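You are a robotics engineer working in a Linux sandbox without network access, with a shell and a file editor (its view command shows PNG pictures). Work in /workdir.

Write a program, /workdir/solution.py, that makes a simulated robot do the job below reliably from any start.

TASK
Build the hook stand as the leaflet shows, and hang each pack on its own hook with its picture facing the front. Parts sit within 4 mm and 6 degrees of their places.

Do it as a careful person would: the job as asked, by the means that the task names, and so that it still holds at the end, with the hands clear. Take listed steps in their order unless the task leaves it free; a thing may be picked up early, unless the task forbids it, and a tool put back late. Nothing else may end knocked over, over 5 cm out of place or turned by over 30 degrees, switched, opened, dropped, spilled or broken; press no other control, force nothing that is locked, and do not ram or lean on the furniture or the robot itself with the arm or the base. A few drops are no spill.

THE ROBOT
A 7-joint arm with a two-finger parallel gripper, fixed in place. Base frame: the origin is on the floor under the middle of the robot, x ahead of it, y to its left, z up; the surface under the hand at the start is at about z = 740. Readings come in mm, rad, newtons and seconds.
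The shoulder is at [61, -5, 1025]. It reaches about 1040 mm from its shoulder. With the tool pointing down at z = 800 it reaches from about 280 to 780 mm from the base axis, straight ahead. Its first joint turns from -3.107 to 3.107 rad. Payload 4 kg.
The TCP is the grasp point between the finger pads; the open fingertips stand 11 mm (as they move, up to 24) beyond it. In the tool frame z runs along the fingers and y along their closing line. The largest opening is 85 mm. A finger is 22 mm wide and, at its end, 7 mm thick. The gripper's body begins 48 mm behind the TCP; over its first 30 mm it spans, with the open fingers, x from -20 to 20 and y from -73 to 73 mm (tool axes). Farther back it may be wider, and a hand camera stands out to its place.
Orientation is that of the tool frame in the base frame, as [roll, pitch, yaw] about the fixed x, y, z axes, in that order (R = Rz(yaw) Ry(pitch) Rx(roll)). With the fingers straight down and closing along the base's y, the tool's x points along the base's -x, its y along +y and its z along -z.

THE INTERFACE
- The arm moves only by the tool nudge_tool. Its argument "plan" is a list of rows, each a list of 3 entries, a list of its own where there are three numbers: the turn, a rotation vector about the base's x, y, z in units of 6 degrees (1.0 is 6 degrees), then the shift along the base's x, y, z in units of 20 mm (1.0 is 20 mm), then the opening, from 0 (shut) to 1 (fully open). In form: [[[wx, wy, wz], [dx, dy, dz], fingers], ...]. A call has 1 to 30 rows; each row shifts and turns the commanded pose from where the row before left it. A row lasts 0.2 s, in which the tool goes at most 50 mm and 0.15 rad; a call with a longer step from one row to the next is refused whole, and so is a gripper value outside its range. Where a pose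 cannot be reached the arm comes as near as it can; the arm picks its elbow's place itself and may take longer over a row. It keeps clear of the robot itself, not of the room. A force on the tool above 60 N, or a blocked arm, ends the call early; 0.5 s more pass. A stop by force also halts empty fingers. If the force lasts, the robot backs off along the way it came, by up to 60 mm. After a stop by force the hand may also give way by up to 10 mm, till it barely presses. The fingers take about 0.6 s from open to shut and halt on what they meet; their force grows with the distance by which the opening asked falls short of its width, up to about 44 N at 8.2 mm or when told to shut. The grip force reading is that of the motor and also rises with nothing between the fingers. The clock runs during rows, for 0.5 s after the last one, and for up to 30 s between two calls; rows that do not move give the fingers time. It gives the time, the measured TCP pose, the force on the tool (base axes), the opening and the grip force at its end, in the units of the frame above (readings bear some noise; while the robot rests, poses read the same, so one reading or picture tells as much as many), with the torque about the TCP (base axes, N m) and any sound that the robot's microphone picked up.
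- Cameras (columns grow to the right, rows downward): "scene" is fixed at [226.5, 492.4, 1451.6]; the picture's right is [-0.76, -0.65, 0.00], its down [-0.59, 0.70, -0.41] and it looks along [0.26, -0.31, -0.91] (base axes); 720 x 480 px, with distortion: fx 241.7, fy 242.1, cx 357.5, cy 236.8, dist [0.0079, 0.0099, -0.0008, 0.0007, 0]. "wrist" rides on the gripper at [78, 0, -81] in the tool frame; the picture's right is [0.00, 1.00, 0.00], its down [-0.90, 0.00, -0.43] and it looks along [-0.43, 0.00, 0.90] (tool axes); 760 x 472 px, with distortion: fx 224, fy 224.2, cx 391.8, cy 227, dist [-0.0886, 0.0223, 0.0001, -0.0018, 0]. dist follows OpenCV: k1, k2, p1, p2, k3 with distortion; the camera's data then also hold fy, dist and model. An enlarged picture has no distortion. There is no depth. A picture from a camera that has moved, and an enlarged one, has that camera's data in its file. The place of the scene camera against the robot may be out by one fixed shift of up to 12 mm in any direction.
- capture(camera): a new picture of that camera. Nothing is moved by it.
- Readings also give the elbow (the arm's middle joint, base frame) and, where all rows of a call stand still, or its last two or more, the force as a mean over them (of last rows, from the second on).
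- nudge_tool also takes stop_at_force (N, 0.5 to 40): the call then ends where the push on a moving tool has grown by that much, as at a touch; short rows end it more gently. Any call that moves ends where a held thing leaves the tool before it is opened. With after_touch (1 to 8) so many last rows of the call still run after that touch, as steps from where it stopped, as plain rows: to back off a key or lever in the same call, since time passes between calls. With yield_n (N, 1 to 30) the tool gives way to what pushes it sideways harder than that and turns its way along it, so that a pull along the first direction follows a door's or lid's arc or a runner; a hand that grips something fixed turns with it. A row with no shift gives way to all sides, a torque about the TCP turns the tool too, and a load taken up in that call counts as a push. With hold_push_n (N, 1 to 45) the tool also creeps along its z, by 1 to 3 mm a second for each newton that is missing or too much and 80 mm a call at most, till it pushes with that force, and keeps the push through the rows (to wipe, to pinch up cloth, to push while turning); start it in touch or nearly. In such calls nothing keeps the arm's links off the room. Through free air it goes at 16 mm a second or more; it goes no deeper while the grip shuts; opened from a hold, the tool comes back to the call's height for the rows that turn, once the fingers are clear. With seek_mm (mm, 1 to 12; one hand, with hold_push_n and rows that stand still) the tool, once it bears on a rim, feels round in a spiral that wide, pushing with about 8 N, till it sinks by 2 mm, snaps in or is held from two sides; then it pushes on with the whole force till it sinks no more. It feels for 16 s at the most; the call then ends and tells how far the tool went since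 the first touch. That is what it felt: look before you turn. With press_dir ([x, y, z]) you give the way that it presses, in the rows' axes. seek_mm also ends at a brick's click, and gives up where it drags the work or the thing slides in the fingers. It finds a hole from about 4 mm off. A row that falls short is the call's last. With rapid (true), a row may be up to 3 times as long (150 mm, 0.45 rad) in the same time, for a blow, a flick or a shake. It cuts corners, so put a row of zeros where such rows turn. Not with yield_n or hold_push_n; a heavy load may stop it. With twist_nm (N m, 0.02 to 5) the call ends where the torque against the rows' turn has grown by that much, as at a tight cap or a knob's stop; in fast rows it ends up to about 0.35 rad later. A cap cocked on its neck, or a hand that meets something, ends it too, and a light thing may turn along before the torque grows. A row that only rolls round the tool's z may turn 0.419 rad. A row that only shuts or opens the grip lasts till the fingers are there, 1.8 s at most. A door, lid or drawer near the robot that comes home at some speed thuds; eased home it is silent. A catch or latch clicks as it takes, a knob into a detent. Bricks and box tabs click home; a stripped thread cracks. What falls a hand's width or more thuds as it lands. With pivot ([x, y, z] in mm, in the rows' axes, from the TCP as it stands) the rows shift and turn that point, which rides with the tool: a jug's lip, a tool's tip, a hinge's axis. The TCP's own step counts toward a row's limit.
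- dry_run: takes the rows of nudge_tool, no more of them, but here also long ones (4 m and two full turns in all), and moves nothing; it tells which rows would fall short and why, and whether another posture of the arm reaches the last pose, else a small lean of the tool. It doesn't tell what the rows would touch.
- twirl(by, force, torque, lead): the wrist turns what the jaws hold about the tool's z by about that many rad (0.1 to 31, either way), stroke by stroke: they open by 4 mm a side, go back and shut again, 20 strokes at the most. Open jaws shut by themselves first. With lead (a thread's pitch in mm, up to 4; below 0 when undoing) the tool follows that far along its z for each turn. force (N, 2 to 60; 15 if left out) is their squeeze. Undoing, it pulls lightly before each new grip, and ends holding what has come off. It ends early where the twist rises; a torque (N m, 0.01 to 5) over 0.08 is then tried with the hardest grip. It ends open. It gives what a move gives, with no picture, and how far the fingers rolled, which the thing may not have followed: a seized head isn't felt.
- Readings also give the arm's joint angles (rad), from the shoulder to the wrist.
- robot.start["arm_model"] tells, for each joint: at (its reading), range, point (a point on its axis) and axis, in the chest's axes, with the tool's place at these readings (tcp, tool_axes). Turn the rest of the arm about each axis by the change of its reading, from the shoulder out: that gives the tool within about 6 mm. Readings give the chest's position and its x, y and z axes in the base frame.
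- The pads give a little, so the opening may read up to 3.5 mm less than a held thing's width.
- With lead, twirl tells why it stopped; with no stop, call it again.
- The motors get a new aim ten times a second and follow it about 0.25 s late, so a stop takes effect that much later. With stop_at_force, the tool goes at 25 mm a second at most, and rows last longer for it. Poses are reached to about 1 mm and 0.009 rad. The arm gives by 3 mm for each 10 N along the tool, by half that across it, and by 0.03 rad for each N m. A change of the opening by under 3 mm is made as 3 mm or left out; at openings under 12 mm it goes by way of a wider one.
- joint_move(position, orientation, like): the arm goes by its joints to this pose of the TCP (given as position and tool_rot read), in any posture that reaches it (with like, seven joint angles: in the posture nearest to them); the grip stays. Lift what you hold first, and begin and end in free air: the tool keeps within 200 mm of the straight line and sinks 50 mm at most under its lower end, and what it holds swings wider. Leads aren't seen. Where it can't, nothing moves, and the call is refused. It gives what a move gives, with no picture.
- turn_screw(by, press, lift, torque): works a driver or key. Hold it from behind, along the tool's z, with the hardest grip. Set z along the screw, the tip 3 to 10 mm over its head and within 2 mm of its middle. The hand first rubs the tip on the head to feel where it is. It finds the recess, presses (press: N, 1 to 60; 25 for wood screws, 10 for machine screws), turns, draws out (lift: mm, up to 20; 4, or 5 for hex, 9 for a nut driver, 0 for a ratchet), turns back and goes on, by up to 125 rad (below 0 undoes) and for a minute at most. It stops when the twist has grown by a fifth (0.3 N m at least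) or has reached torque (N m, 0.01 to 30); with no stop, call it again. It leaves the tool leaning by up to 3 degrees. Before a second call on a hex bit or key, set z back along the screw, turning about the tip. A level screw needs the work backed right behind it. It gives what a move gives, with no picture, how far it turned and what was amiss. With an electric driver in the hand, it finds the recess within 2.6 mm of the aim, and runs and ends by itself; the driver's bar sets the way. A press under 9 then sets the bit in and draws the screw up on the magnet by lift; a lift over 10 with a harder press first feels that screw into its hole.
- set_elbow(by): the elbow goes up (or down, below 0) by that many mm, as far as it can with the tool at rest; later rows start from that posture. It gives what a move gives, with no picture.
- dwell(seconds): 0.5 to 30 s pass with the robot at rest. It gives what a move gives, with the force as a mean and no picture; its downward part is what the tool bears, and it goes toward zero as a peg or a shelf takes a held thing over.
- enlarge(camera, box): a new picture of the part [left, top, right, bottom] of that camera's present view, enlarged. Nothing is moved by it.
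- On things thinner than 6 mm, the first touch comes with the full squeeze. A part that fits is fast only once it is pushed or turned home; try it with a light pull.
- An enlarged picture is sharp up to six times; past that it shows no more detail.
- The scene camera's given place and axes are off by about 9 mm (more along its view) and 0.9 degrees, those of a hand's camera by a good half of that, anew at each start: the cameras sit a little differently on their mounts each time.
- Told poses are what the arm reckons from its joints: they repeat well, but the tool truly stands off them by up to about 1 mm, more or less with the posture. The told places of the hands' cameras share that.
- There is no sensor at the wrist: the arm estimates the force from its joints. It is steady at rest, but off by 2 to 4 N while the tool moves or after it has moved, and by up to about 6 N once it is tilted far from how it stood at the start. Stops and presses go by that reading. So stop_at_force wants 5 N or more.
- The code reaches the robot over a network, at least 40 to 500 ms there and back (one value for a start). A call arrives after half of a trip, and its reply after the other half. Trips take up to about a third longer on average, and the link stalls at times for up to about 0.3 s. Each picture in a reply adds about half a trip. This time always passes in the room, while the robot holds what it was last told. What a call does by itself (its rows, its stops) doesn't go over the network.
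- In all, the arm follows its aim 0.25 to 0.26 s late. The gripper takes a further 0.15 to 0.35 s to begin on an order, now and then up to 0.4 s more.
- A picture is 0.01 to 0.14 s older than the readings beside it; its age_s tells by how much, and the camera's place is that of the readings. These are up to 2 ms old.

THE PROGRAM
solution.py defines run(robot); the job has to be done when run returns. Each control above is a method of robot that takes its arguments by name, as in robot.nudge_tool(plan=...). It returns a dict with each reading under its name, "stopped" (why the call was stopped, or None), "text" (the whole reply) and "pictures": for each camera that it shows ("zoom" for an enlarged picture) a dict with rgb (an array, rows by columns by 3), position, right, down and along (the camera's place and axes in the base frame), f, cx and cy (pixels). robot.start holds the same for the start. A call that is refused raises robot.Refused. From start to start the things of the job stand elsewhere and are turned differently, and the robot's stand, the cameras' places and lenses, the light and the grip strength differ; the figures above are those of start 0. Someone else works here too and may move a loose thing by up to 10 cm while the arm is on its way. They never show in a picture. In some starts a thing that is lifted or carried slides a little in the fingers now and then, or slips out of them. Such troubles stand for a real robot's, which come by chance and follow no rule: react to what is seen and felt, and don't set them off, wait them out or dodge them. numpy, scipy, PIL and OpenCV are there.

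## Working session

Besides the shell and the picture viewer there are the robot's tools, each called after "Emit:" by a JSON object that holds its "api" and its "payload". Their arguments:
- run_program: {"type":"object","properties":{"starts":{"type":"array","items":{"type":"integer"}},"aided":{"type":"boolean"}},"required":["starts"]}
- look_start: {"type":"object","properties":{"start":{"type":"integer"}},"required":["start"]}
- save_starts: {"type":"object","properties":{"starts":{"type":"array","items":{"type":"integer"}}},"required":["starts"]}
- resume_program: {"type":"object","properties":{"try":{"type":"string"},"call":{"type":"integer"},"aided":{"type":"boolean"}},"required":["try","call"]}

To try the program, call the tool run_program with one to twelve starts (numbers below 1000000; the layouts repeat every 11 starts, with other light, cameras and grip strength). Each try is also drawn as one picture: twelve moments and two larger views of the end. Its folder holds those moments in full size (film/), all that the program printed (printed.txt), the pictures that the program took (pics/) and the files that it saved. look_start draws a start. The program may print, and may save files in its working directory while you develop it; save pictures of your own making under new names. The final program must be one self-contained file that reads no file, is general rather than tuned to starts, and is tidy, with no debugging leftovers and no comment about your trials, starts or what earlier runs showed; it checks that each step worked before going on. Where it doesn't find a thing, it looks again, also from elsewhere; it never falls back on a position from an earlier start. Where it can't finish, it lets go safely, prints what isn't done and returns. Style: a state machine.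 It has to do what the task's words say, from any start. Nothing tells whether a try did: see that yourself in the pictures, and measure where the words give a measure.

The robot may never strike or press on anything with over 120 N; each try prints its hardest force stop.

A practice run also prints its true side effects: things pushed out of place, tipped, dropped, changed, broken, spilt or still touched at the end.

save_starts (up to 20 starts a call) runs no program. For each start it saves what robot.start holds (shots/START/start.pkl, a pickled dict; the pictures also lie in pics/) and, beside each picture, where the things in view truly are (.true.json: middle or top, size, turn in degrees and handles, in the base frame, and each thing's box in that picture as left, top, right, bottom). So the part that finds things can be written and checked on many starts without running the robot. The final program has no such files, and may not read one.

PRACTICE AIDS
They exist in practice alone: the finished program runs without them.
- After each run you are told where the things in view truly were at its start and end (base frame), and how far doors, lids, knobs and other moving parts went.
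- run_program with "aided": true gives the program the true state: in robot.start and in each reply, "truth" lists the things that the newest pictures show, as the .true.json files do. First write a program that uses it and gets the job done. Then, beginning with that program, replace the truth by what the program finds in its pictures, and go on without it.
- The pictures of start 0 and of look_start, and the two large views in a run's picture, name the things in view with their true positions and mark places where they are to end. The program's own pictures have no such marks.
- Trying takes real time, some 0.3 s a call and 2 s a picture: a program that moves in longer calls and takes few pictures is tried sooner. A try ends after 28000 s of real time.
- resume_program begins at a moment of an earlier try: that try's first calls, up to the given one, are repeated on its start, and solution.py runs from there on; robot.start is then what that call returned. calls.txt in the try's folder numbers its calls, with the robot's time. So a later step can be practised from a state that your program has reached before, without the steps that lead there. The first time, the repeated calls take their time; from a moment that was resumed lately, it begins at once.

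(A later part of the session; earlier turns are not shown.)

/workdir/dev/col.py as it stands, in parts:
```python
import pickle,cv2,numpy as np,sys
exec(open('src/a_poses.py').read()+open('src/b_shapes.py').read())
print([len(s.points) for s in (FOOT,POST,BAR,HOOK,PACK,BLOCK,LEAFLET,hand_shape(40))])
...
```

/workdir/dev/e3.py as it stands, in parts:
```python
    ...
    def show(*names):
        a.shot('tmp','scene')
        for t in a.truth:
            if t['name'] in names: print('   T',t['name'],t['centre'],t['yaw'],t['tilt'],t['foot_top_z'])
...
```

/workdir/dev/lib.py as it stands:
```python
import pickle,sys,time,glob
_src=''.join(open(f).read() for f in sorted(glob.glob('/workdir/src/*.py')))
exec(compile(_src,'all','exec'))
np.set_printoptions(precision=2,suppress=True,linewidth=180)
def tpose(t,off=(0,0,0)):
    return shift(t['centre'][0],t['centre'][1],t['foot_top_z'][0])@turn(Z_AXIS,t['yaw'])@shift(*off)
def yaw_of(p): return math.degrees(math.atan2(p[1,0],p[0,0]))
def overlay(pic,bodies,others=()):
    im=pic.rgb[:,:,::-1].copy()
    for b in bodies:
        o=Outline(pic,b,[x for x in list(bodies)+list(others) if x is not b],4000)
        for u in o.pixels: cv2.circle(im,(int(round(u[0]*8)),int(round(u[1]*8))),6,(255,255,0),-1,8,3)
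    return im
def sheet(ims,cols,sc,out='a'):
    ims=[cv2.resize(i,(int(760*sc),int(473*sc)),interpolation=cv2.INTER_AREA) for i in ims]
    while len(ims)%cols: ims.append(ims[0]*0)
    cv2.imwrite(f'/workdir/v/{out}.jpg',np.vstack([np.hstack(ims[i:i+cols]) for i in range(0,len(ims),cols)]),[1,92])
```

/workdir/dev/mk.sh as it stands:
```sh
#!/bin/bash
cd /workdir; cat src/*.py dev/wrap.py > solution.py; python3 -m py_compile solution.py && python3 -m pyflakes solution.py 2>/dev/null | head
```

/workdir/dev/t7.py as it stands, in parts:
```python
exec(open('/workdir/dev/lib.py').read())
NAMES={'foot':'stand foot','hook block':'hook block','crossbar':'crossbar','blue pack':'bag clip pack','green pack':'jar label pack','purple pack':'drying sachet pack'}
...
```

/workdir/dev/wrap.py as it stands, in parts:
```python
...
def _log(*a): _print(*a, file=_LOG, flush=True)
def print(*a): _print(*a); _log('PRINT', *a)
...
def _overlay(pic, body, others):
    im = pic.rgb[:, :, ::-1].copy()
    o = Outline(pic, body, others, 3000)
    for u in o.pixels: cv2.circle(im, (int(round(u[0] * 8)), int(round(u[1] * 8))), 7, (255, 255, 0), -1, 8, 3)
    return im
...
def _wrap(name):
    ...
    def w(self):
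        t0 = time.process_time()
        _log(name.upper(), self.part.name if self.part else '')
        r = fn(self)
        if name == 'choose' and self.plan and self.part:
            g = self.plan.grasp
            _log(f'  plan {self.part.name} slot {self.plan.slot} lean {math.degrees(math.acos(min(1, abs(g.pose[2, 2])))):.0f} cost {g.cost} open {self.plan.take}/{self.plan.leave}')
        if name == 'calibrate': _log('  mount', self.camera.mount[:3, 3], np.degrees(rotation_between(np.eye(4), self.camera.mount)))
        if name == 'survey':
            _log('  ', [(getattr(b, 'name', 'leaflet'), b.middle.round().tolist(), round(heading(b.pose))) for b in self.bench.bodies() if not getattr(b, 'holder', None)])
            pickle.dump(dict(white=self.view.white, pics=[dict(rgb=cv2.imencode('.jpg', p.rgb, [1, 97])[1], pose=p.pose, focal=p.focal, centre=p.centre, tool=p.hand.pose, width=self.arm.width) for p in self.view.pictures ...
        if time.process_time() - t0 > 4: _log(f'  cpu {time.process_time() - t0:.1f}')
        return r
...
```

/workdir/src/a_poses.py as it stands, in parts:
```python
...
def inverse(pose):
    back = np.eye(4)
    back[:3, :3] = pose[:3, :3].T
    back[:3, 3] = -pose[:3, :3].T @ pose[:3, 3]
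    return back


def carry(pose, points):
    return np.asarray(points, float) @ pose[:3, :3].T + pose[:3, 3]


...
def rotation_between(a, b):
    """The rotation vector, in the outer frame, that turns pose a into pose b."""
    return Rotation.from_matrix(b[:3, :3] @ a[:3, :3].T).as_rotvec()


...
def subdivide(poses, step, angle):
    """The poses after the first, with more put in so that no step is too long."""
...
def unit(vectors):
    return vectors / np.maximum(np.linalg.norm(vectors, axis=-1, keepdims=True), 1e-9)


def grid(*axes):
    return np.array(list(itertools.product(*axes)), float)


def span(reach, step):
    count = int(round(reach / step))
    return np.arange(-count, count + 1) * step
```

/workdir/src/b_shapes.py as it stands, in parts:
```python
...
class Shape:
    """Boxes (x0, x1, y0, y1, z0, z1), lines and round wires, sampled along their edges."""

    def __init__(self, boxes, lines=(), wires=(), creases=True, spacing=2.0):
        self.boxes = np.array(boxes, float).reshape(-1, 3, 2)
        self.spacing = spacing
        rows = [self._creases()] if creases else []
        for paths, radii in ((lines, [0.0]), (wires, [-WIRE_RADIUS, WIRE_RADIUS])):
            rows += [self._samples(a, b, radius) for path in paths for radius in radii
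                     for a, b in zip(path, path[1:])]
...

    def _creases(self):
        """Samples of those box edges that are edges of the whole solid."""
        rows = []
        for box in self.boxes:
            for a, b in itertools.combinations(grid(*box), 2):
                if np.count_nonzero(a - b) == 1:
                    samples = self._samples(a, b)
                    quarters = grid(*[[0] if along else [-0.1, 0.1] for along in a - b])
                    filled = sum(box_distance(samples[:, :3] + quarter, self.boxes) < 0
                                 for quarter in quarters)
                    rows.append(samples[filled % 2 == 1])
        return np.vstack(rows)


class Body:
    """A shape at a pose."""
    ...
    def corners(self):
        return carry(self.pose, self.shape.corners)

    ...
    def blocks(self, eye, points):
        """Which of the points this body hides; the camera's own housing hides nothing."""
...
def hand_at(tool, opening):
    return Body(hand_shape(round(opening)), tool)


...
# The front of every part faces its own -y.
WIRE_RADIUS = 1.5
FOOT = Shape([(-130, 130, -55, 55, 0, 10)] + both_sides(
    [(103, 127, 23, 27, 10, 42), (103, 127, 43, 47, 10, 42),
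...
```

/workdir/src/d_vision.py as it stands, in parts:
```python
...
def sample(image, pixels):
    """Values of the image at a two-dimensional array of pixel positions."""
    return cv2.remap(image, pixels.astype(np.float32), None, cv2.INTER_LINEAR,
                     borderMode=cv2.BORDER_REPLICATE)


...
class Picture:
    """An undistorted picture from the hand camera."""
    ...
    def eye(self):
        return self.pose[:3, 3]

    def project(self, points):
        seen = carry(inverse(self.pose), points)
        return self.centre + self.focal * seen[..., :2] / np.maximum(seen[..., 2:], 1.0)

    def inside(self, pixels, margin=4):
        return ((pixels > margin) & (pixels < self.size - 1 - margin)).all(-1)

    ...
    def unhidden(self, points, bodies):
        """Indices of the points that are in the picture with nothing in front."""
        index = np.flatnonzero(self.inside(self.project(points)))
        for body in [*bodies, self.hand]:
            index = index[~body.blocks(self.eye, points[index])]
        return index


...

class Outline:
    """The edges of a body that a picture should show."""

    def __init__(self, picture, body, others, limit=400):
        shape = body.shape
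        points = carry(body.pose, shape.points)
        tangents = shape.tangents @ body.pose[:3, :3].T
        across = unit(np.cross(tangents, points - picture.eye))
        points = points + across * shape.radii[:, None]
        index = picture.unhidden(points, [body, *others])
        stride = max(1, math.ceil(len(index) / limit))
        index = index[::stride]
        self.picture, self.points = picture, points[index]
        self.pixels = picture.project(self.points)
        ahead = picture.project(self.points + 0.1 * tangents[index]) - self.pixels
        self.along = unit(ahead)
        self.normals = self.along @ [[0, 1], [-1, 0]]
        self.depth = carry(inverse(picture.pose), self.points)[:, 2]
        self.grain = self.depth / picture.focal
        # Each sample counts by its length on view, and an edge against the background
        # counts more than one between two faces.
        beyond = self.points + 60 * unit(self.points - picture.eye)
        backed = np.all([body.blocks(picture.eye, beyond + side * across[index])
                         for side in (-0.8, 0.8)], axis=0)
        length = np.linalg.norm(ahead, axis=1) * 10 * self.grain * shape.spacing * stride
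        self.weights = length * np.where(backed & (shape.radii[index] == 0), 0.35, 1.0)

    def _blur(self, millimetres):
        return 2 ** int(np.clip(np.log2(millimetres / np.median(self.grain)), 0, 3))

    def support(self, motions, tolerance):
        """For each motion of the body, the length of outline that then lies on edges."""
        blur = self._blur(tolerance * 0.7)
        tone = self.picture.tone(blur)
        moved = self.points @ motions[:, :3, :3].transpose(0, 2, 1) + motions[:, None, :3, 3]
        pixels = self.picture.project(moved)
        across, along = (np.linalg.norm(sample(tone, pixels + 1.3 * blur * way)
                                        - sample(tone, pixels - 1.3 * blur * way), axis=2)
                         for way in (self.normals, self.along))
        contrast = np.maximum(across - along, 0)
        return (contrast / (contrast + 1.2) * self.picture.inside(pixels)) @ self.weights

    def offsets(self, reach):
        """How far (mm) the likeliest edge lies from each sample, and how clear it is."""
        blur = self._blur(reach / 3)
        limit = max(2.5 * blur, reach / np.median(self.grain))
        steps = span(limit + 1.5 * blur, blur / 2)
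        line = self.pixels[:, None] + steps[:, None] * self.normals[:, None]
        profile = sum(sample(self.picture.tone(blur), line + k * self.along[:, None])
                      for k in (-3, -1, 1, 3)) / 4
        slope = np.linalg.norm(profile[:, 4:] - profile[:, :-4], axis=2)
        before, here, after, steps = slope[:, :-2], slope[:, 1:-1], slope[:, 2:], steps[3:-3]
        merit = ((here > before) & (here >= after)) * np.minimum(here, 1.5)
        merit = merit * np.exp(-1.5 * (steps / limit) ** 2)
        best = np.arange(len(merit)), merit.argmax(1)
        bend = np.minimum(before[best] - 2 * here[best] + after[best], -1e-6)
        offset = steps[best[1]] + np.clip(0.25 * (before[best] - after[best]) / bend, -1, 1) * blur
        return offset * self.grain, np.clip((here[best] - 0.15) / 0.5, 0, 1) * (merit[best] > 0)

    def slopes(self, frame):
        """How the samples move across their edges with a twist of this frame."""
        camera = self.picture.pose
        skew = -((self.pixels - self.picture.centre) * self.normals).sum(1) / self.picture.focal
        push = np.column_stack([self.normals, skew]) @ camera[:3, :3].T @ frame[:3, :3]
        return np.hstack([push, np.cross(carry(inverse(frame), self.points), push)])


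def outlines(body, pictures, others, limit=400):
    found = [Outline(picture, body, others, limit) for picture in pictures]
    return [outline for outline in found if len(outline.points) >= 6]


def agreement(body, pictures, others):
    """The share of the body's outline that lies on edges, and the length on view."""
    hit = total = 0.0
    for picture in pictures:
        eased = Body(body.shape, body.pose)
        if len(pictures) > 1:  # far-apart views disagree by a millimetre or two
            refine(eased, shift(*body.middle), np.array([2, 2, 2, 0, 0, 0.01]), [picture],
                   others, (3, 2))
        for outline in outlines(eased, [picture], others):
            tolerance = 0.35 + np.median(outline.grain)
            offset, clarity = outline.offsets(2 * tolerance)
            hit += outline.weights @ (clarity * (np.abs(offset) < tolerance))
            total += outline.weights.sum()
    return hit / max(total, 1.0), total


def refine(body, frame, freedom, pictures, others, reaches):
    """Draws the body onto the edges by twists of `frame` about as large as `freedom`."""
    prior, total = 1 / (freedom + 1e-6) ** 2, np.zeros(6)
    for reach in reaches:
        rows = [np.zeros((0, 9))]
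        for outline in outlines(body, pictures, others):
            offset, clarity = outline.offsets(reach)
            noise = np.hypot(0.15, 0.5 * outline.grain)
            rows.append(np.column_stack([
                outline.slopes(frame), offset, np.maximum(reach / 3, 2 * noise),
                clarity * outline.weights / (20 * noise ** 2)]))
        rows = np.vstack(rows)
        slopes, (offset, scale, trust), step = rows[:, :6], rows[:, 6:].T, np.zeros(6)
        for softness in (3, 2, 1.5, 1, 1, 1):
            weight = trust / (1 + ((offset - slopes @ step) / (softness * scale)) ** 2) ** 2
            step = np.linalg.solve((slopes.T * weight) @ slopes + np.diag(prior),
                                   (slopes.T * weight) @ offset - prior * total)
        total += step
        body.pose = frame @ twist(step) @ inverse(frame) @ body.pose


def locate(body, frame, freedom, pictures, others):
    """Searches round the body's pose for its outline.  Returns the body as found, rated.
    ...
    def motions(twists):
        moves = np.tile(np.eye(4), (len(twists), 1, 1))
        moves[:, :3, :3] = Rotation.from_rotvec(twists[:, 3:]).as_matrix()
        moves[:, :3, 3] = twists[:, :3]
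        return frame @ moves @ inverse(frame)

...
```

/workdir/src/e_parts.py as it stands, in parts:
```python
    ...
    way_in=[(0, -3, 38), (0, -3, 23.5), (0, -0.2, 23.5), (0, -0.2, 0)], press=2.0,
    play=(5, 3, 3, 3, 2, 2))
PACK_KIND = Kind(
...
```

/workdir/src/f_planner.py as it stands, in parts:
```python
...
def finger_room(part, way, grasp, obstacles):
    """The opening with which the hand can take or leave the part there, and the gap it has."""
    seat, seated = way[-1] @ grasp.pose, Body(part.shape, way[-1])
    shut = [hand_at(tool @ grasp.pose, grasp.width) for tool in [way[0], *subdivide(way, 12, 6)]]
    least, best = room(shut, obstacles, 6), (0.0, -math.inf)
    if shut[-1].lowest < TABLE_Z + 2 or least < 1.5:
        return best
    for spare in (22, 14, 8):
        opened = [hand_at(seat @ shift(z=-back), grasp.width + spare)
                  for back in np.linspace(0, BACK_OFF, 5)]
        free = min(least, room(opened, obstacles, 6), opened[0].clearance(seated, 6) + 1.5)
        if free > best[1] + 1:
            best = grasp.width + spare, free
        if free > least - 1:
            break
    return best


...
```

View /workdir/v/a.jpg

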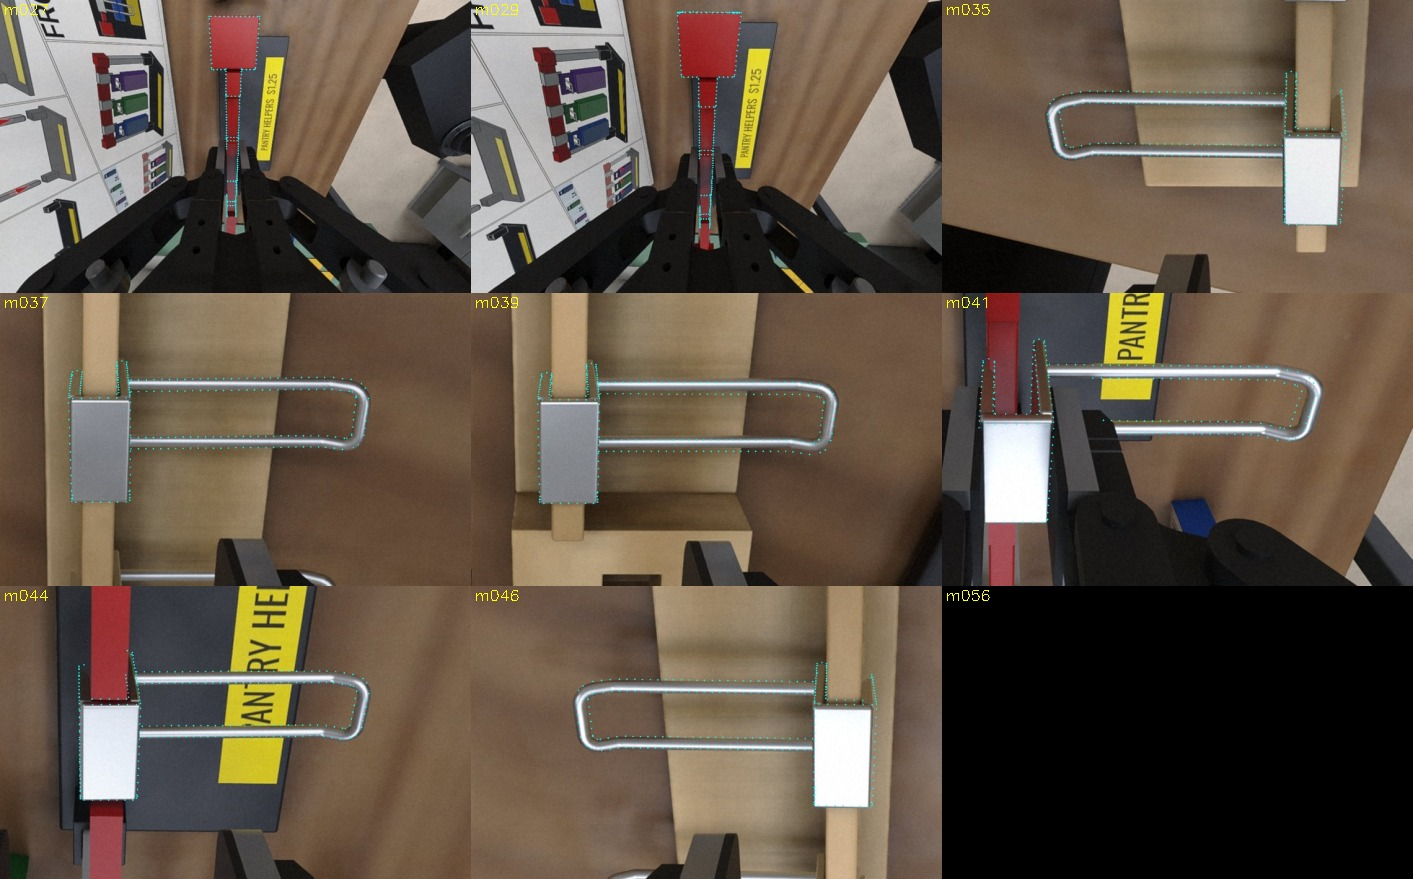

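View /workdir/runs/010_start0/film.png

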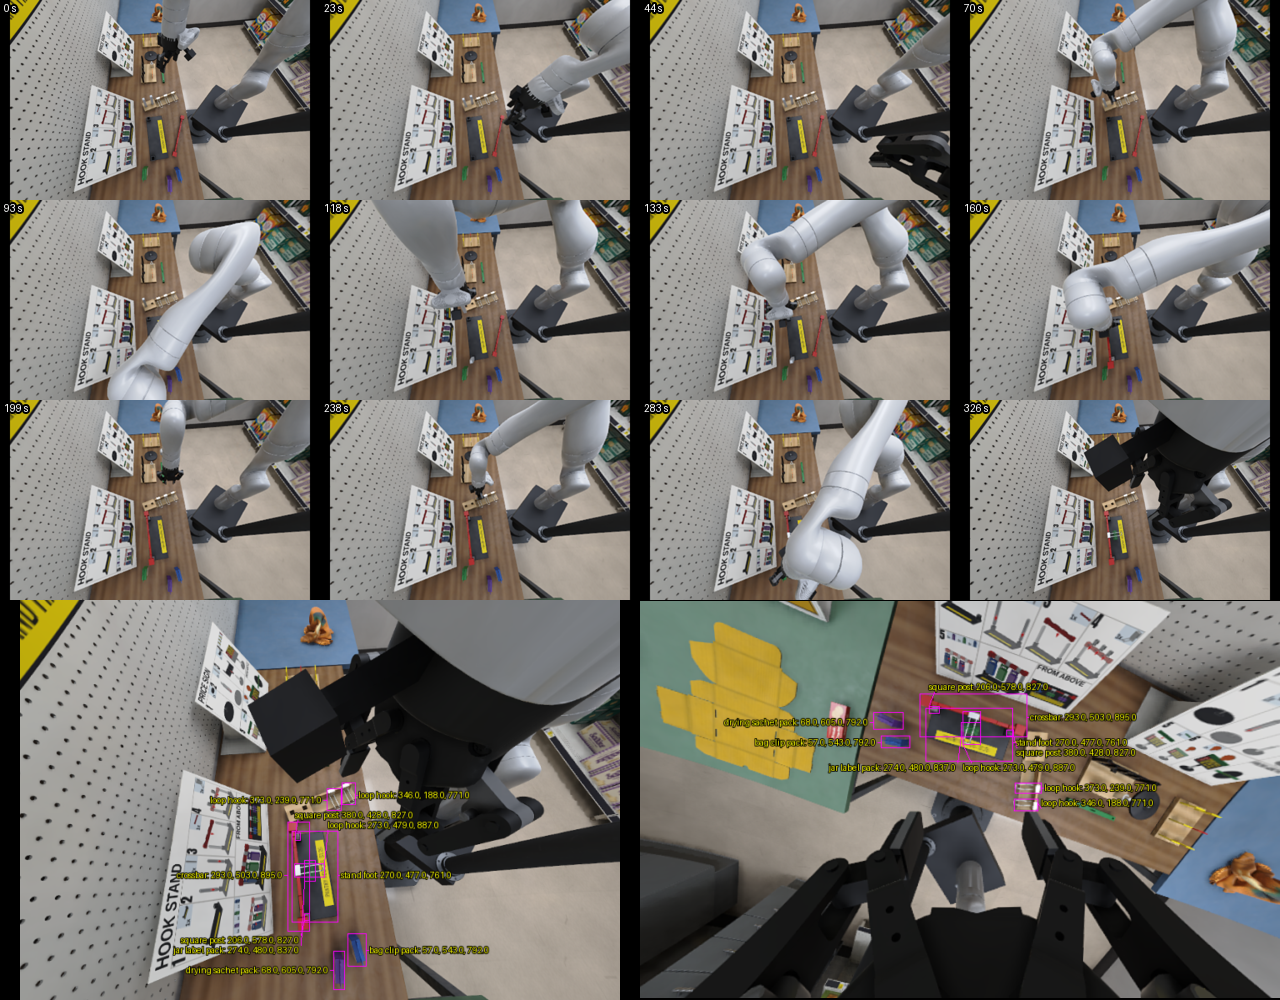

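```bash
cd /workdir; ls runs/010_start0/film runs/010_start0/pics | head -30; python3 -c "
import json
t=json.load(open('shots/0/pics/000_scene.true.json')) if True else 0
print(json.dumps(t)[:3500])
" 2>&1 | head -30; ls shots/0 shots/0/pics
```

```text
runs/010_start0/film:
00_0s.png
01_23s.png
02_44s.png
03_70s.png
04_93s.png
05_118s.png
06_133s.png
07_160s.png
08_199s.png
09_238s.png
10_283s.png
11_326s.png

runs/010_start0/pics:
000_scene.json
000_scene.png
000_wrist.json
000_wrist.png
005_zoom.json
005_zoom.png
008_zoom.json
008_zoom.png
010_zoom.json
010_zoom.png
013_zoom.json
013_zoom.png
016_zoom.json
016_zoom.png
018_zoom.json
{"time_s": 0.0, "things": [{"name": "stand foot", "centre": [270.0, 477.0, 761.0], "size": [260.0, 110.0, 42.0], "yaw": -41.0, "tilt": 0, "foot_top_z": [740.0, 782.0], "box": [326, 277, 381, 386]}, {"name": "square post", "centre": [457.0, 374.0, 823.0], "size": [15.0, 15.0, 150.0], "yaw": -27.0, "tilt": 0, "foot_top_z": [748.0, 898.0], "box": [316, 234, 329, 258]}, {"name": "square post", "centre": [435.0, 331.0, 823.0], "size": [15.0, 15.0, 150.0], "yaw": -27.0, "tilt": 0, "foot_top_z": [748.0, 898.0], "box": [334, 228, 345, 252]}, {"name": "crossbar", "centre": [169.0, 376.0, 752.0], "size": [254.0, 24.0, 25.0], "yaw": -66.0, "tilt": 0, "foot_top_z": [740.0, 765.0], "box": [388, 276, 419, 377]}, {"name": "loop hook", "centre": [399.0, 291.0, 771.0], "size": [26.0, 76.0, 32.0], "yaw": -117.0, "tilt": 1, "foot_top_z": [754.0, 788.0], "box": [350, 232, 367, 259]}, {"name": "bag clip pack", "centre": [57.0, 543.0, 792.0], "size": [46.0, 22.0, 104.0], "yaw": -35.0, "tilt": 0, "foot_top_z": [740.0, 844.0], "box": [393, 400, 415, 439]}, {"name": "loop hook", "centre": [373.0, 239.0, 771.0], "size": [26.0, 76.0, 32.0], "yaw": -117.0, "tilt":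 1, "foot_top_z": [754.0, 788.0], "box": [368, 226, 385, 252]}, {"name": "jar label pack", "centre": [194.0, 655.0, 792.0], "size": [46.0, 22.0, 104.0], "yaw": -50.0, "tilt": 0, "foot_top_z": [740.0, 844.0], "box": [316, 399, 332, 437]}, {"name": "loop hook", "centre": [347.0, 188.0, 771.0], "size": [26.0, 76.0, 32.0], "yaw": -117.0, "tilt": 1, "foot_top_z": [754.0, 788.0], "box": [386, 219, 402, 245]}, {"name": "drying sachet pack", "centre": [68.0, 605.0, 792.0], "size": [46.0, 22.0, 104.0], "yaw": -51.0, "tilt": 0, "foot_top_z": [740.0, 844.0], "box": [376, 421, 389, 467]}, {"name": "hook block", "centre": [406.0, 274.0, 762.0], "size": [265.0, 65.0, 45.0], "yaw": -117.0, "tilt": 0, "foot_top_z": [740.0, 785.0], "box": [316, 219, 404, 270]}, {"name": "sale flash", "centre": [599.0, 146.0, 783.0], "size": [84.0, 3.0, 73.0], "yaw": -45.0, "tilt": 0, "foot_top_z": [747.0, 820.0], "box": [341, 165, 343, 188]}, {"name": "top rail", "centre": [567.0, 58.0, 751.0], "size": [207.0, 16.0, 22.0], "yaw": -45.0, "tilt": 0, "foot_top_z": [740.0, 762.0], "box": [363, 174, 371, 200]}, {"name": "sign frame", "centre": [680.0, 171.0, 799.0], "size": [201.0, 24.0, 108.0], "yaw": -45.0, "tilt": 0, "foot_top_z": [745.0, 853.0], "box": [315, 133, 324, 198]}, {"name": "fitting block", "centre": [652.0, 143.0, 749.0], "size": [190.0, 125.0, 19.0], "yaw": -45.0, "tilt": 0, "foot_top_z": [740.0, 759.0], "box": [314, 152, 352, 202]}, {"name": "sign stem", "centre": [670.0, 76.0, 781.0], "size": [24.0, 24.0, 72.0], "yaw": 135.0, "tilt": 0, "foot_top_z": [745.0, 817.0], "box": [337, 147, 345, 163]}]}
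shots/0:
pics
start.pkl

shots/0/pics:
000_scene.json
000_scene.png
000_scene.true.json
000_wrist.json
000_wrist.png
000_wrist.true.json
```

```bash
cd /workdir; python3 - <<'EOF'
import re
p='src/b_shapes.py'; s=open(p).read()
old=s[s.index('    """Boxes (x0, x1, y0, y1, z0, z1), lines'):s.index('    def _creases(self):')]
new='''    """Boxes (x0, x1, y0, y1, z0, z1), lines and round wires, sampled along their length."""

    def __init__(self, boxes, lines=(), wires=(), creases=True, spacing=2.0):
        self.boxes = np.array(boxes, float).reshape(-1, 3, 2)
        self.spacing = spacing
        rows = [self._creases()] if creases else []
        for paths, on_wire in ((lines, False), (wires, True)):
            rows += [self._samples(a, b, on_wire) for path in paths for a, b in zip(path, path[1:])]
        rows = np.vstack(rows)
        self.points, self.tangents, self.on_wire = rows[:, :3], rows[:, 3:6], rows[:, 6] > 0
        self.corners = grid(*zip(self.points.min(0), self.points.max(0)))
        self.middle = self.corners.mean(0)
        self.radius = np.linalg.norm(self.corners[0] - self.middle)

    def _samples(self, a, b, on_wire=False):
        a, b = np.array(a, float), np.array(b, float)
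        count = max(1, round(np.linalg.norm(b - a) / self.spacing))
        points = a + np.outer((np.arange(count) + 0.5) / count, b - a)
        return np.hstack([points, np.tile([*unit(b - a), on_wire], (count, 1))])

'''
s=s.replace(old,new).replace("WIRE_RADIUS = 1.5\n","")
open(p,'w').write(s)

p='src/d_vision.py'; s=open(p).read()
old=s[s.index('class Outline:'):s.index('    def slopes(self, frame):')]
new='''class Outline:
    """The edges of a body that a picture should show."""

    on_wire = False
    vagueness = 0.15  # how far, in mm, such a line may be seen from where it is
    least_blur = 0.0

    def __init__(self, picture, body, others, limit=400):
        shape = body.shape
        chosen = shape.on_wire == self.on_wire
        points = carry(body.pose, shape.points[chosen])
        index = picture.unhidden(points, [body, *others])
        stride = max(1, math.ceil(len(index) / limit))
        index = index[::stride]
        tangents = shape.tangents[chosen][index] @ body.pose[:3, :3].T
        self.picture, self.points = picture, points[index]
        self.pixels = picture.project(self.points)
        ahead = picture.project(self.points + 0.1 * tangents) - self.pixels
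        self.along = unit(ahead)
        self.normals = self.along @ [[0, 1], [-1, 0]]
        self.grain = carry(inverse(picture.pose), self.points)[:, 2] / picture.focal
        # Each sample counts by its length on view, and a line against the background
        # counts more than one between two faces.
        sight = unit(self.points - picture.eye)
        backed = np.all([body.blocks(picture.eye, self.points + 60 * sight
                                     + side * unit(np.cross(tangents, sight)))
                         for side in (-0.8, 0.8)], axis=0)
        length = np.linalg.norm(ahead, axis=1) * 10 * self.grain * shape.spacing * stride
        self.weights = length * np.where(backed, 0.35, 1.0)

    def _blur(self, millimetres):
        pixels = max(millimetres, self.least_blur) / np.median(self.grain)
        return 2 ** int(np.clip(np.log2(pixels), 0, 3))

    def _contrast(self, look, pixels, way, apart):
        return np.linalg.norm(look(pixels + apart * way) - look(pixels - apart * way), axis=2)

    def support(self, motions, tolerance):
        """For each motion of the body, the length of outline that then lies on edges."""
        blur = self._blur(tolerance * 0.7)
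        look = functools.partial(sample, self.picture.tone(blur))
        moved = self.points @ motions[:, :3, :3].transpose(0, 2, 1) + motions[:, None, :3, 3]
        pixels = self.picture.project(moved)
        across, along = (self._contrast(look, pixels, way, 1.3 * blur)
                         for way in (self.normals, self.along))
        contrast = np.maximum(across - along, 0)
        return (contrast / (contrast + 1.2) * self.picture.inside(pixels)) @ self.weights

    def offsets(self, reach):
        """How far (mm) the likeliest edge lies from each sample, and how clear it is."""
        def look(pixels):
            return sum(sample(tone, pixels + k * self.along) for k in (-3, -1, 1, 3)) / 4

        blur = self._blur(reach / 3)
        tone = self.picture.tone(blur)
        limit = max(2.5 * blur, reach / np.median(self.grain))
        steps = span(limit + 0.5 * blur, blur / 2)
        line = self.pixels + steps[:, None, None] * self.normals
        slope = self._contrast(look, line, self.normals, blur).T
        before, here, after, steps = slope[:, :-2], slope[:, 1:-1], slope[:, 2:], steps[1:-1]
        merit = ((here > before) & (here >= after)) * np.minimum(here, 1.5)
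        merit = merit * np.exp(-1.5 * (steps / limit) ** 2)
        best = np.arange(len(merit)), merit.argmax(1)
        bend = np.minimum(before[best] - 2 * here[best] + after[best], -1e-6)
        offset = steps[best[1]] + np.clip(0.25 * (before[best] - after[best]) / bend, -1, 1) * blur
        return offset * self.grain, np.clip((here[best] - 0.15) / 0.5, 0, 1) * (merit[best] > 0)

'''
s=s.replace(old,new)
s=s.replace('''def outlines(body, pictures, others, limit=400):
    found = [Outline(picture, body, others, limit) for picture in pictures]
''','''class WireOutline(Outline):
    """The wires of a body; they show as streaks that differ from what lies on either side."""

    on_wire = True
    vagueness = 0.35
    least_blur = 1.0

    def _contrast(self, look, pixels, way, apart):
        middle, aside = look(pixels), way * np.maximum(3 / self.grain, 2 * apart)[:, None]
        return np.minimum(*(np.linalg.norm(look(pixels + side * aside) - middle, axis=2)
                            for side in (-1, 1)))


def outlines(body, pictures, others, limit=400):
    sorts = (Outline, WireOutline) if body.shape.on_wire.any() else (Outline,)
    found = [sort(picture, body, others, limit) for picture in pictures for sort in sorts]
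''')
s=s.replace("tolerance = 0.35 + np.median(outline.grain)","tolerance = 2.3 * outline.vagueness + np.median(outline.grain)")
s=s.replace("noise = np.hypot(0.15, 0.5 * outline.grain)","noise = np.hypot(outline.vagueness, 0.5 * outline.grain)")
open(p,'w').write(s)
p='src/f_planner.py'; s=open(p).read()
s=s.replace('''    shut = [hand_at(tool @ grasp.pose, grasp.width) for tool in [way[0], *subdivide(way, 12, 6)]]
''','''    shut = [hand_at(pose @ grasp.pose, grasp.width + 5)
            for pose in [way[0], *subdivide(way, 12, 6)]]
''')
open(p,'w').write(s)
for p in ('dev/lib.py',):
    s=open(p).read()
    s=s.replace('''        o=Outline(pic,b,[x for x in list(bodies)+list(others) if x is not b],4000)
        for u in o.pixels:''','''        for u in [u for o in outlines(b,[pic],[x for x in list(bodies)+list(others) if x is not b],4000) for u in o.pixels]:''')
    s+='''
def load_m(run,n):
    d=pickle.load(open(f'/workdir/runs/{run}/m{n:03d}.pkl','rb'))
    pic=Picture.__new__(Picture); pic.rgb=cv2.imread(f'/workdir/runs/{run}/p{d["pic"]:03d}.jpg')[:,:,::-1].copy()
    pic.pose=d['pose']; pic.focal=d['focal']; pic.centre=d['centre']; pic.size=np.array(pic.rgb.shape[1::-1]); pic._tones={}; pic._masks={}
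    pic.hand=hand_at(d['tool'],min(85,d['width']))
    d['body']=Body(globals()[d['shape']],d['guess']); d['oth']=[Body(globals()[n],p) for n,p in d['others']]; d['picture']=pic
    return d
def remeasure(run,ns,show=True,cols=3,sc=0.62):
    ims=[]
    for n in ns:
        d=load_m(run,n); t0=time.time(); f=locate(d['body'],d['frame'],d['freedom'],[d['picture']],d['oth']); e=inverse(d['guess'])@f.pose
        print(n,d['name'],f'old {d["rating"]:.2f} new {f.rating:.2f} v{f.on_view:.0f}',e[:3,3].round(1),np.degrees(rotation_between(np.eye(4),e)).round(1),f.middle.round(1),f'{time.time()-t0:.2f}s')
        ims.append(overlay(d['picture'],[f],d['oth']))
    if show: sheet(ims,cols,sc)
'''
    open(p,'w').write(s)
p='dev/wrap.py'; s=open(p).read()
s=s.replace('''    o = Outline(pic, body, others, 3000)
    for u in o.pixels:''','''    for u in [u for o in outlines(body, [pic], others, 3000) for u in o.pixels]:''')
open(p,'w').write(s)
EOF
python3 - <<'EOF'
exec(open('/workdir/dev/lib.py').read())
remeasure('010_start0',[35,37,39,41,43,44,46,56,55])
remeasure('010_start0',[1,3,9,27,42,57,58],show=False)
EOF
```

```text
35 hook 3 old 0.88 new 0.90 v274 [ 2.4 -1.  -2.9] [ 0.1 -0.9 -0.2] [345.7 187.1 769. ] 0.17s
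37 hook 2 old 0.46 new 0.85 v261 [ 1.   0.2 -1.7] [-1.3 -0.5  0.6] [373.  239.5 771. ] 0.16s
39 hook 1 old 0.61 new 0.86 v269 [ 1.3  0.6 -1.2] [-1.4 -0.1  0.6] [399.3 291.  771.6] 0.15s
41 hook 1 old 0.66 new 0.90 v263 [-1.   1.2  0.3] [-0.4 -3.7 -0. ] [271.3 479.9 928.7] 0.11s
43 hook 1 old 0.68 new 0.83 v220 [ 0.6 -0.2  0.9] [-0.   2.   0.1] [273.7 481.2 890.4] 0.11s
44 hook 1 old 0.71 new 0.92 v278 [-1.1 -0.6 -2.6] [1.3 0.  0.6] [272.7 481.5 886.9] 0.14s
46 hook 2 old 0.83 new 0.84 v251 [ 1.5 -1.4 -2.7] [ 0.6 -1.8 -0.2] [371.8 239.5 768.9] 0.14s
56 hook 1 old 0.85 new 0.88 v250 [-1.5 -0.1 -1.1] [ 1.   0.3 -0.5] [272.5 481.7 887.6] 0.12s
55 green pack old 0.86 new 0.86 v338 [-2.5  1.  -0.8] [ 1.5  0.3 -0.3] [236. 438. 844.] 0.11s
1 foot old 0.97 new 0.97 v917 [-1.5 -1.1  0. ] [-0. -0. -0.] [267.1 478.2 761. ] 0.12s
3 post 1 old 0.99 new 0.98 v161 [ 0.1 -1.3  0.9] [ 0.1 -0.1 -0.1] [433.4 333.1 823.9] 0.09s
9 post 1 old 0.98 new 0.98 v178 [-1.2 -0.4  0.8] [ 0.3  0.1 -0. ] [202.6 579.6 869.6] 0.11s
27 crossbar old 0.91 new 0.90 v306 [  0.1   0.7 -10.4] [-0.  -4.9  0.2] [290.7 505.9 915.6] 0.11s
42 crossbar old 0.93 new 0.91 v467 [0.5 0.5 0. ] [ 0.   0.  -0.1] [293.  504.2 894.5] 0.06s
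57 green pack old 0.97 new 0.96 v158 [ 0.5 -1.9 -1.5] [-0.5 -0.2  0.1] [269.5 478.1 835.6] 0.08s
58 green pack old 0.91 new 0.91 v216 [ 0.3  3.3 -0.8] [ 1.  -0.3  0.9] [271.7 481.5 836.1] 0.14s
```

View /workdir/v/a.jpg

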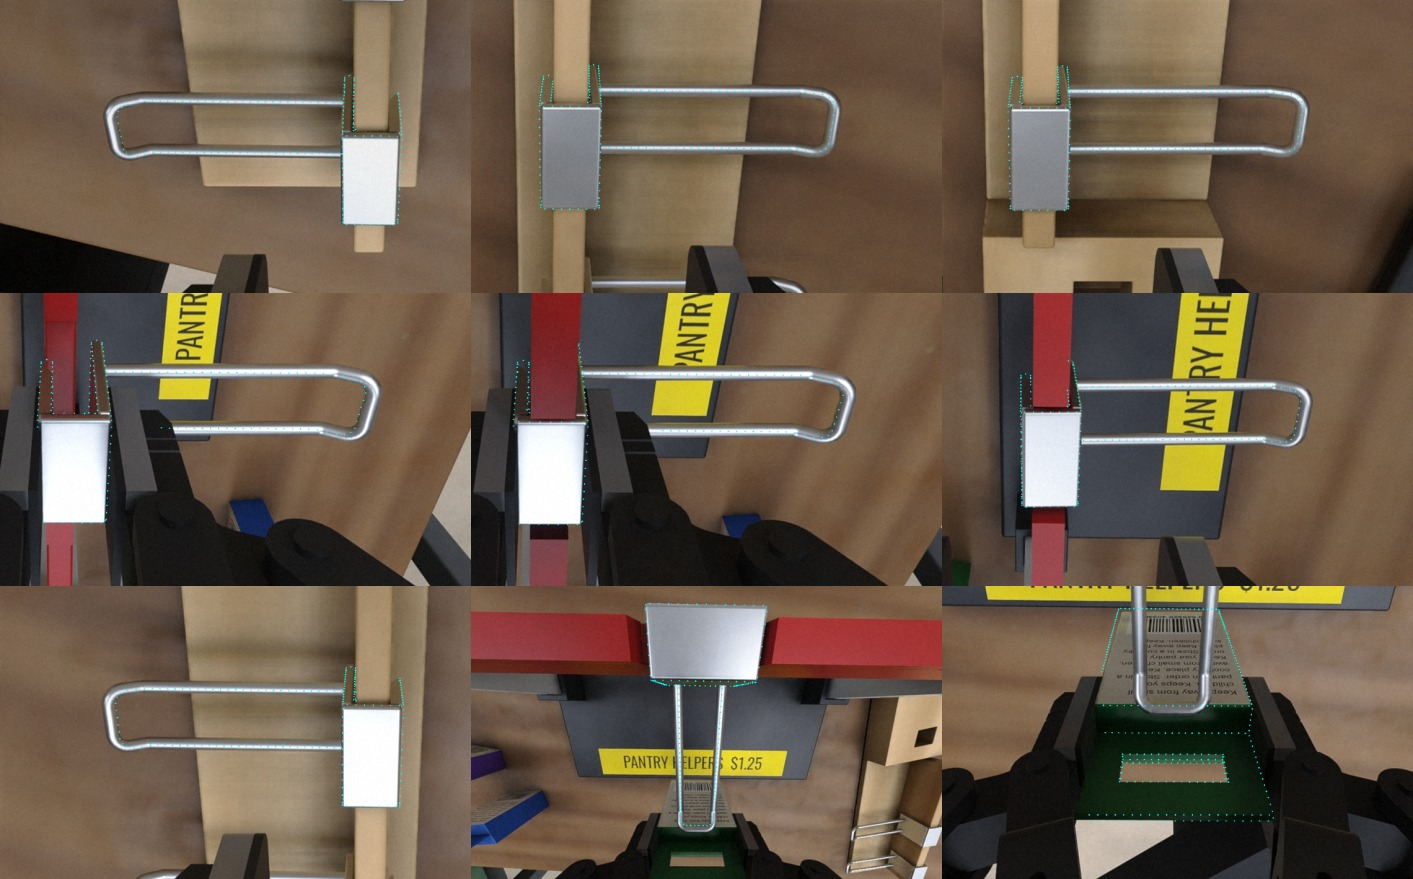

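```bash
cd /workdir; python3 - <<'EOF'
p='dev/wrap.py'; s=open(p).read()
s=s.replace('''        if name == 'calibrate': _log(''','''        if name in ('verify', 'survey', 'approach') and self.part and _TRUTH.get('t'):
            key = {'p': 'post', 'c': 'crossbar', 'h': 'loop hook', 'b': 'bag clip', 'g': 'jar label'}[self.part.name[0]] if not self.part.name.startswith('pu') else 'sachet'
            c = [t for t in _TRUTH['t'] if key in t['name']]
            if self.part.pose is not None and name != 'survey': c = sorted(c, key=lambda t: np.linalg.norm(self.part.middle - t['centre']))[:1]
            for t in c: _log('   TRUE', t['name'], t['centre'], t['yaw'], t['tilt'], t['foot_top_z'], t['size'])
        if name == 'calibrate': _log(''')
open(p,'w').write(s)
p='src/e_parts.py'; s=open(p).read()
s=s.replace("play=(5, 3, 3, 3, 2, 2))","play=(5, 3, 0.3, 3, 1, 2))")
open(p,'w').write(s)
EOF
dev/mk.sh
```

```text
(no output)
```

Emit:
{"api": "run_program", "payload": {"starts": [0,5,6,10], "aided": true}}

```text
start 0: the program ran to its end; ended at 768 s after 319 calls; force stops 0; side effects: hook bar is still touched; picture: runs/011_start0/film.png
truly, at the start (base frame, mm): stand foot middle [270.0, 477.0, 761.0], turned -41.0 degrees; square post middle [457.0, 374.0, 823.0], turned -27.0 degrees; square post middle [435.0, 331.0, 823.0], turned -27.0 degrees; crossbar middle [169.0, 376.0, 752.0], turned -66.0 degrees; loop hook middle [399.0, 291.0, 771.0], turned -117.0 degrees; bag clip pack middle [57.0, 543.0, 792.0], turned -35.0 degrees; loop hook middle [373.0, 239.0, 771.0], turned -117.0 degrees; jar label pack middle [194.0, 655.0, 792.0], turned -50.0 degrees; loop hook middle [347.0, 188.0, 771.0], turned -117.0 degrees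; drying sachet pack middle [68.0, 605.0, 792.0], turned -51.0 degrees; hook block middle [406.0, 274.0, 762.0], turned -117.0 degrees; sale flash middle [599.0, 146.0, 783.0], turned -45.0 degrees; top rail middle [567.0, 58.0, 751.0], turned -45.0 degrees; sign frame middle [680.0, 171.0, 799.0], turned -45.0 degrees; fitting block middle [652.0, 143.0, 749.0], turned -45.0 degrees; sign stem middle [670.0, 76.0, 781.0], turned 135.0 degrees
truly, at the end (base frame, mm): stand foot middle [270.0, 477.0, 761.0], turned -41.0 degrees; square post middle [381.0, 428.0, 827.0], turned 49.0 degrees; square post middle [206.0, 579.0, 827.0], turned 49.0 degrees; crossbar middle [455.0, 313.0, 1311.0], turned 38.0 degrees; loop hook middle [399.0, 291.0, 771.0], turned -117.0 degrees; bag clip pack middle [57.0, 543.0, 792.0], turned -35.0 degrees; loop hook middle [373.0, 239.0, 771.0], turned -117.0 degrees; jar label pack middle [194.0, 655.0, 792.0], turned -50.0 degrees; loop hook middle [347.0, 188.0, 771.0], turned -117.0 degrees; drying sachet pack middle [68.0, 605.0, 792.0], turned -51.0 degrees
INSERT: the crossbar did not go home
INSERT: the crossbar did not go home
INSERT: the crossbar did not go home
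INSERT: the crossbar did not go home
INSERT: the crossbar did not go home
INSERT: the crossbar does not go in
CHOOSE: nowhere to put the crossbar
SURVEY: stopped on the way
CHOOSE: nowhere to put the crossbar
CHOOSE: nowhere to put the crossbar
SURVEY: stopped on the way
CHOOSE: nowhere to put the crossbar
CHOOSE: nowhere to put the crossbar
CHOOSE: nowhere to put the crossbar
SURVEY: stopped on the way
CHOOSE: nowhere to put the crossbar
CHOOSE: nowhere to put the crossbar
CHOOSE: nowhere to put the crossbar
CHOOSE: nowhere to put the crossbar
SURVEY: stopped on the way
CHOOSE: nowhere to put the crossbar
CHOOSE: nowhere to put the crossbar
SURVEY: stopped on the way
CHOOSE: nowhere to put the crossbar
CHOOSE: nowhere to put the crossbar
CHOOSE: nowhere to put the crossbar
CHOOSE: nowhere to put the crossbar
CHOOSE: nowhere to put the crossbar
SURVEY: stopped on the way
CHOOSE: nowhere to put the crossbar
CHOOSE: nowhere to put the crossbar
CHOOSE: nowhere to put the crossbar
CHOOSE: nowhere to put the crossbar
CHOOSE: nowhere to put the crossbar
CHOOSE: nowhere to put the crossbar
CHOOSE: nowhere to put the crossbar
Not in place: crossbar, hook 1, hook 2, hook 3, blue pack, green pack, purple pack

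start 5: the program ran to its end; ended at 555 s after 248 calls; force stops 0; side effects: none; picture: runs/011_start5/film.png
truly, at the start (base frame, mm): stand foot middle [337.0, 555.0, 761.0], turned -58.0 degrees; square post middle [483.0, 409.0, 823.0], turned -22.0 degrees; square post middle [465.0, 365.0, 823.0], turned -22.0 degrees; crossbar middle [177.0, 436.0, 752.0], turned -48.0 degrees; loop hook middle [433.0, 322.0, 771.0], turned -112.0 degrees; bag clip pack middle [155.0, 566.0, 792.0], turned -17.0 degrees; loop hook middle [411.0, 268.0, 771.0], turned -112.0 degrees; jar label pack middle [181.0, 690.0, 792.0], turned 116.0 degrees; loop hook middle [389.0, 214.0, 771.0], turned -112.0 degrees; drying sachet pack middle [78.0, 634.0, 792.0], turned -18.0 degrees; sale flash middle [634.0, 182.0, 783.0], turned -45.0 degrees; top rail middle [602.0, 93.0, 751.0], turned -45.0 degrees; sign stem middle [705.0, 111.0, 781.0], turned 135.0 degrees; hook block middle [441.0, 305.0, 762.0], turned -112.0 degrees; sign frame middle [716.0, 206.0, 799.0], turned -45.0 degrees; fitting block middle [687.0, 178.0, 749.0], turned -45.0 degrees
truly, at the end (base frame, mm): stand foot middle [336.0, 553.0, 761.0], turned -59.0 degrees; square post middle [307.0, 670.0, 827.0], turned 121.0 degrees; square post middle [424.0, 472.0, 827.0], turned 31.0 degrees; crossbar middle [365.0, 571.0, 895.0], turned 121.0 degrees; loop hook middle [301.0, 618.0, 886.0], turned -59.0 degrees; bag clip pack middle [304.0, 618.0, 836.0], turned -59.0 degrees; loop hook middle [338.0, 555.0, 886.0], turned -59.0 degrees; jar label pack middle [336.0, 555.0, 836.0], turned -59.0 degrees; loop hook middle [375.0, 494.0, 886.0], turned -59.0 degrees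; drying sachet pack middle [378.0, 495.0, 836.0], turned -59.0 degrees
truly, parts that move: yellow mailer right inner wall turns from 90 (shut) to 0 (open) degrees: 0 at the start, 0 to 0 on the way, 0 at the end
INSERT: the post 1 did not go home
INSERT: the post 1 did not go home
INSERT: the post 1 did not go home
INSERT: the crossbar did not go home
INSERT: the purple pack did not go home
INSERT: the green pack did not go home
The stand is complete.

start 6: the program ran to its end; ended at 13 s after 9 calls; force stops 0; side effects: none; picture: runs/011_start6/film.png
truly, at the start (base frame, mm): stand foot middle [434.0, 487.0, 761.0], turned -58.0 degrees; square post middle [633.0, 326.0, 823.0], turned -59.0 degrees; square post middle [592.0, 301.0, 823.0], turned -59.0 degrees; crossbar middle [197.0, 435.0, 752.0], turned -30.0 degrees; loop hook middle [540.0, 286.0, 771.0], turned -149.0 degrees; bag clip pack middle [238.0, 580.0, 792.0], turned 52.0 degrees; loop hook middle [491.0, 256.0, 771.0], turned -149.0 degrees; jar label pack middle [316.0, 626.0, 792.0], turned -90.0 degrees; loop hook middle [441.0, 226.0, 771.0], turned -149.0 degrees; drying sachet pack middle [189.0, 640.0, 792.0], turned -32.0 degrees; snack box middle [40.0, 684.0, 750.0], turned 48.0 degrees; yellow mailer right inner wall middle [-136.0, 650.0, 741.0], turned to 0.0 degrees (shut 90.0, open 0.0)
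truly, at the end (base frame, mm): stand foot middle [434.0, 487.0, 761.0], turned -58.0 degrees; square post middle [633.0, 326.0, 823.0], turned -59.0 degrees; square post middle [592.0, 301.0, 823.0], turned -59.0 degrees; crossbar middle [197.0, 435.0, 752.0], turned -30.0 degrees; loop hook middle [540.0, 286.0, 771.0], turned -149.0 degrees; bag clip pack middle [238.0, 580.0, 792.0], turned 52.0 degrees; loop hook middle [491.0, 256.0, 771.0], turned -149.0 degrees; jar label pack middle [316.0, 626.0, 792.0], turned -90.0 degrees; loop hook middle [441.0, 226.0, 771.0], turned -149.0 degrees; drying sachet pack middle [189.0, 640.0, 792.0], turned -32.0 degrees
truly, parts that move: yellow mailer right inner wall turns from 90 (shut) to 0 (open) degrees: 0 at the start, 0 to 0 on the way, 0 at the end
FIND_FOOT: it found no way there; nothing moved
FIND_FOOT: it found no way there; nothing moved
FIND_FOOT: it found no way there; nothing moved
FIND_FOOT: it found no way there; nothing moved
Not in place: post 1, post 2, crossbar, hook 1, hook 2, hook 3, blue pack, green pack, purple pack

start 10: the program ran to its end; ended at 270 s after 139 calls; force stops 0; side effects: none; picture: runs/011_start10/film.png
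truly, at the start (base frame, mm): stand foot middle [324.0, 491.0, 761.0], turned -42.0 degrees; square post middle [550.0, 316.0, 823.0], turned -44.0 degrees; square post middle [517.0, 282.0, 823.0], turned -44.0 degrees; crossbar middle [205.0, 389.0, 752.0], turned 151.0 degrees; loop hook middle [471.0, 253.0, 771.0], turned -134.0 degrees; bag clip pack middle [141.0, 578.0, 792.0], turned -10.0 degrees; loop hook middle [431.0, 211.0, 771.0], turned -134.0 degrees; jar label pack middle [210.0, 637.0, 792.0], turned 71.0 degrees; loop hook middle [391.0, 169.0, 771.0], turned -134.0 degrees; drying sachet pack middle [67.0, 570.0, 792.0], turned 112.0 degrees; hook block middle [473.0, 235.0, 762.0], turned -134.0 degrees; leaflet middle [435.0, 663.0, 873.0], turned -39.0 degrees
truly, at the end (base frame, mm): stand foot middle [342.0, 475.0, 761.0], turned -42.0 degrees; square post middle [435.0, 438.0, 826.0], turned 48.0 degrees; square post middle [281.0, 579.0, 827.0], turned 48.0 degrees; crossbar middle [267.0, 353.0, 752.0], turned 149.0 degrees; loop hook middle [471.0, 253.0, 771.0], turned -134.0 degrees; bag clip pack middle [141.0, 578.0, 792.0], turned -10.0 degrees; loop hook middle [431.0, 211.0, 771.0], turned -134.0 degrees; jar label pack middle [210.0, 637.0, 792.0], turned 71.0 degrees; loop hook middle [391.0, 169.0, 771.0], turned -134.0 degrees; drying sachet pack middle [67.0, 570.0, 792.0], turned 112.0 degrees
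INSERT: the post 2 did not go home
INSERT: the post 2 did not go home
INSERT: the crossbar did not go home
INSERT: the crossbar did not go home
INSERT: the crossbar did not go home
INSERT: the crossbar did not go home
INSERT: the crossbar did not go home
INSERT: the crossbar does not go in
Not in place: crossbar, hook 1, hook 2, hook 3, blue pack, green pack, purple pack
```

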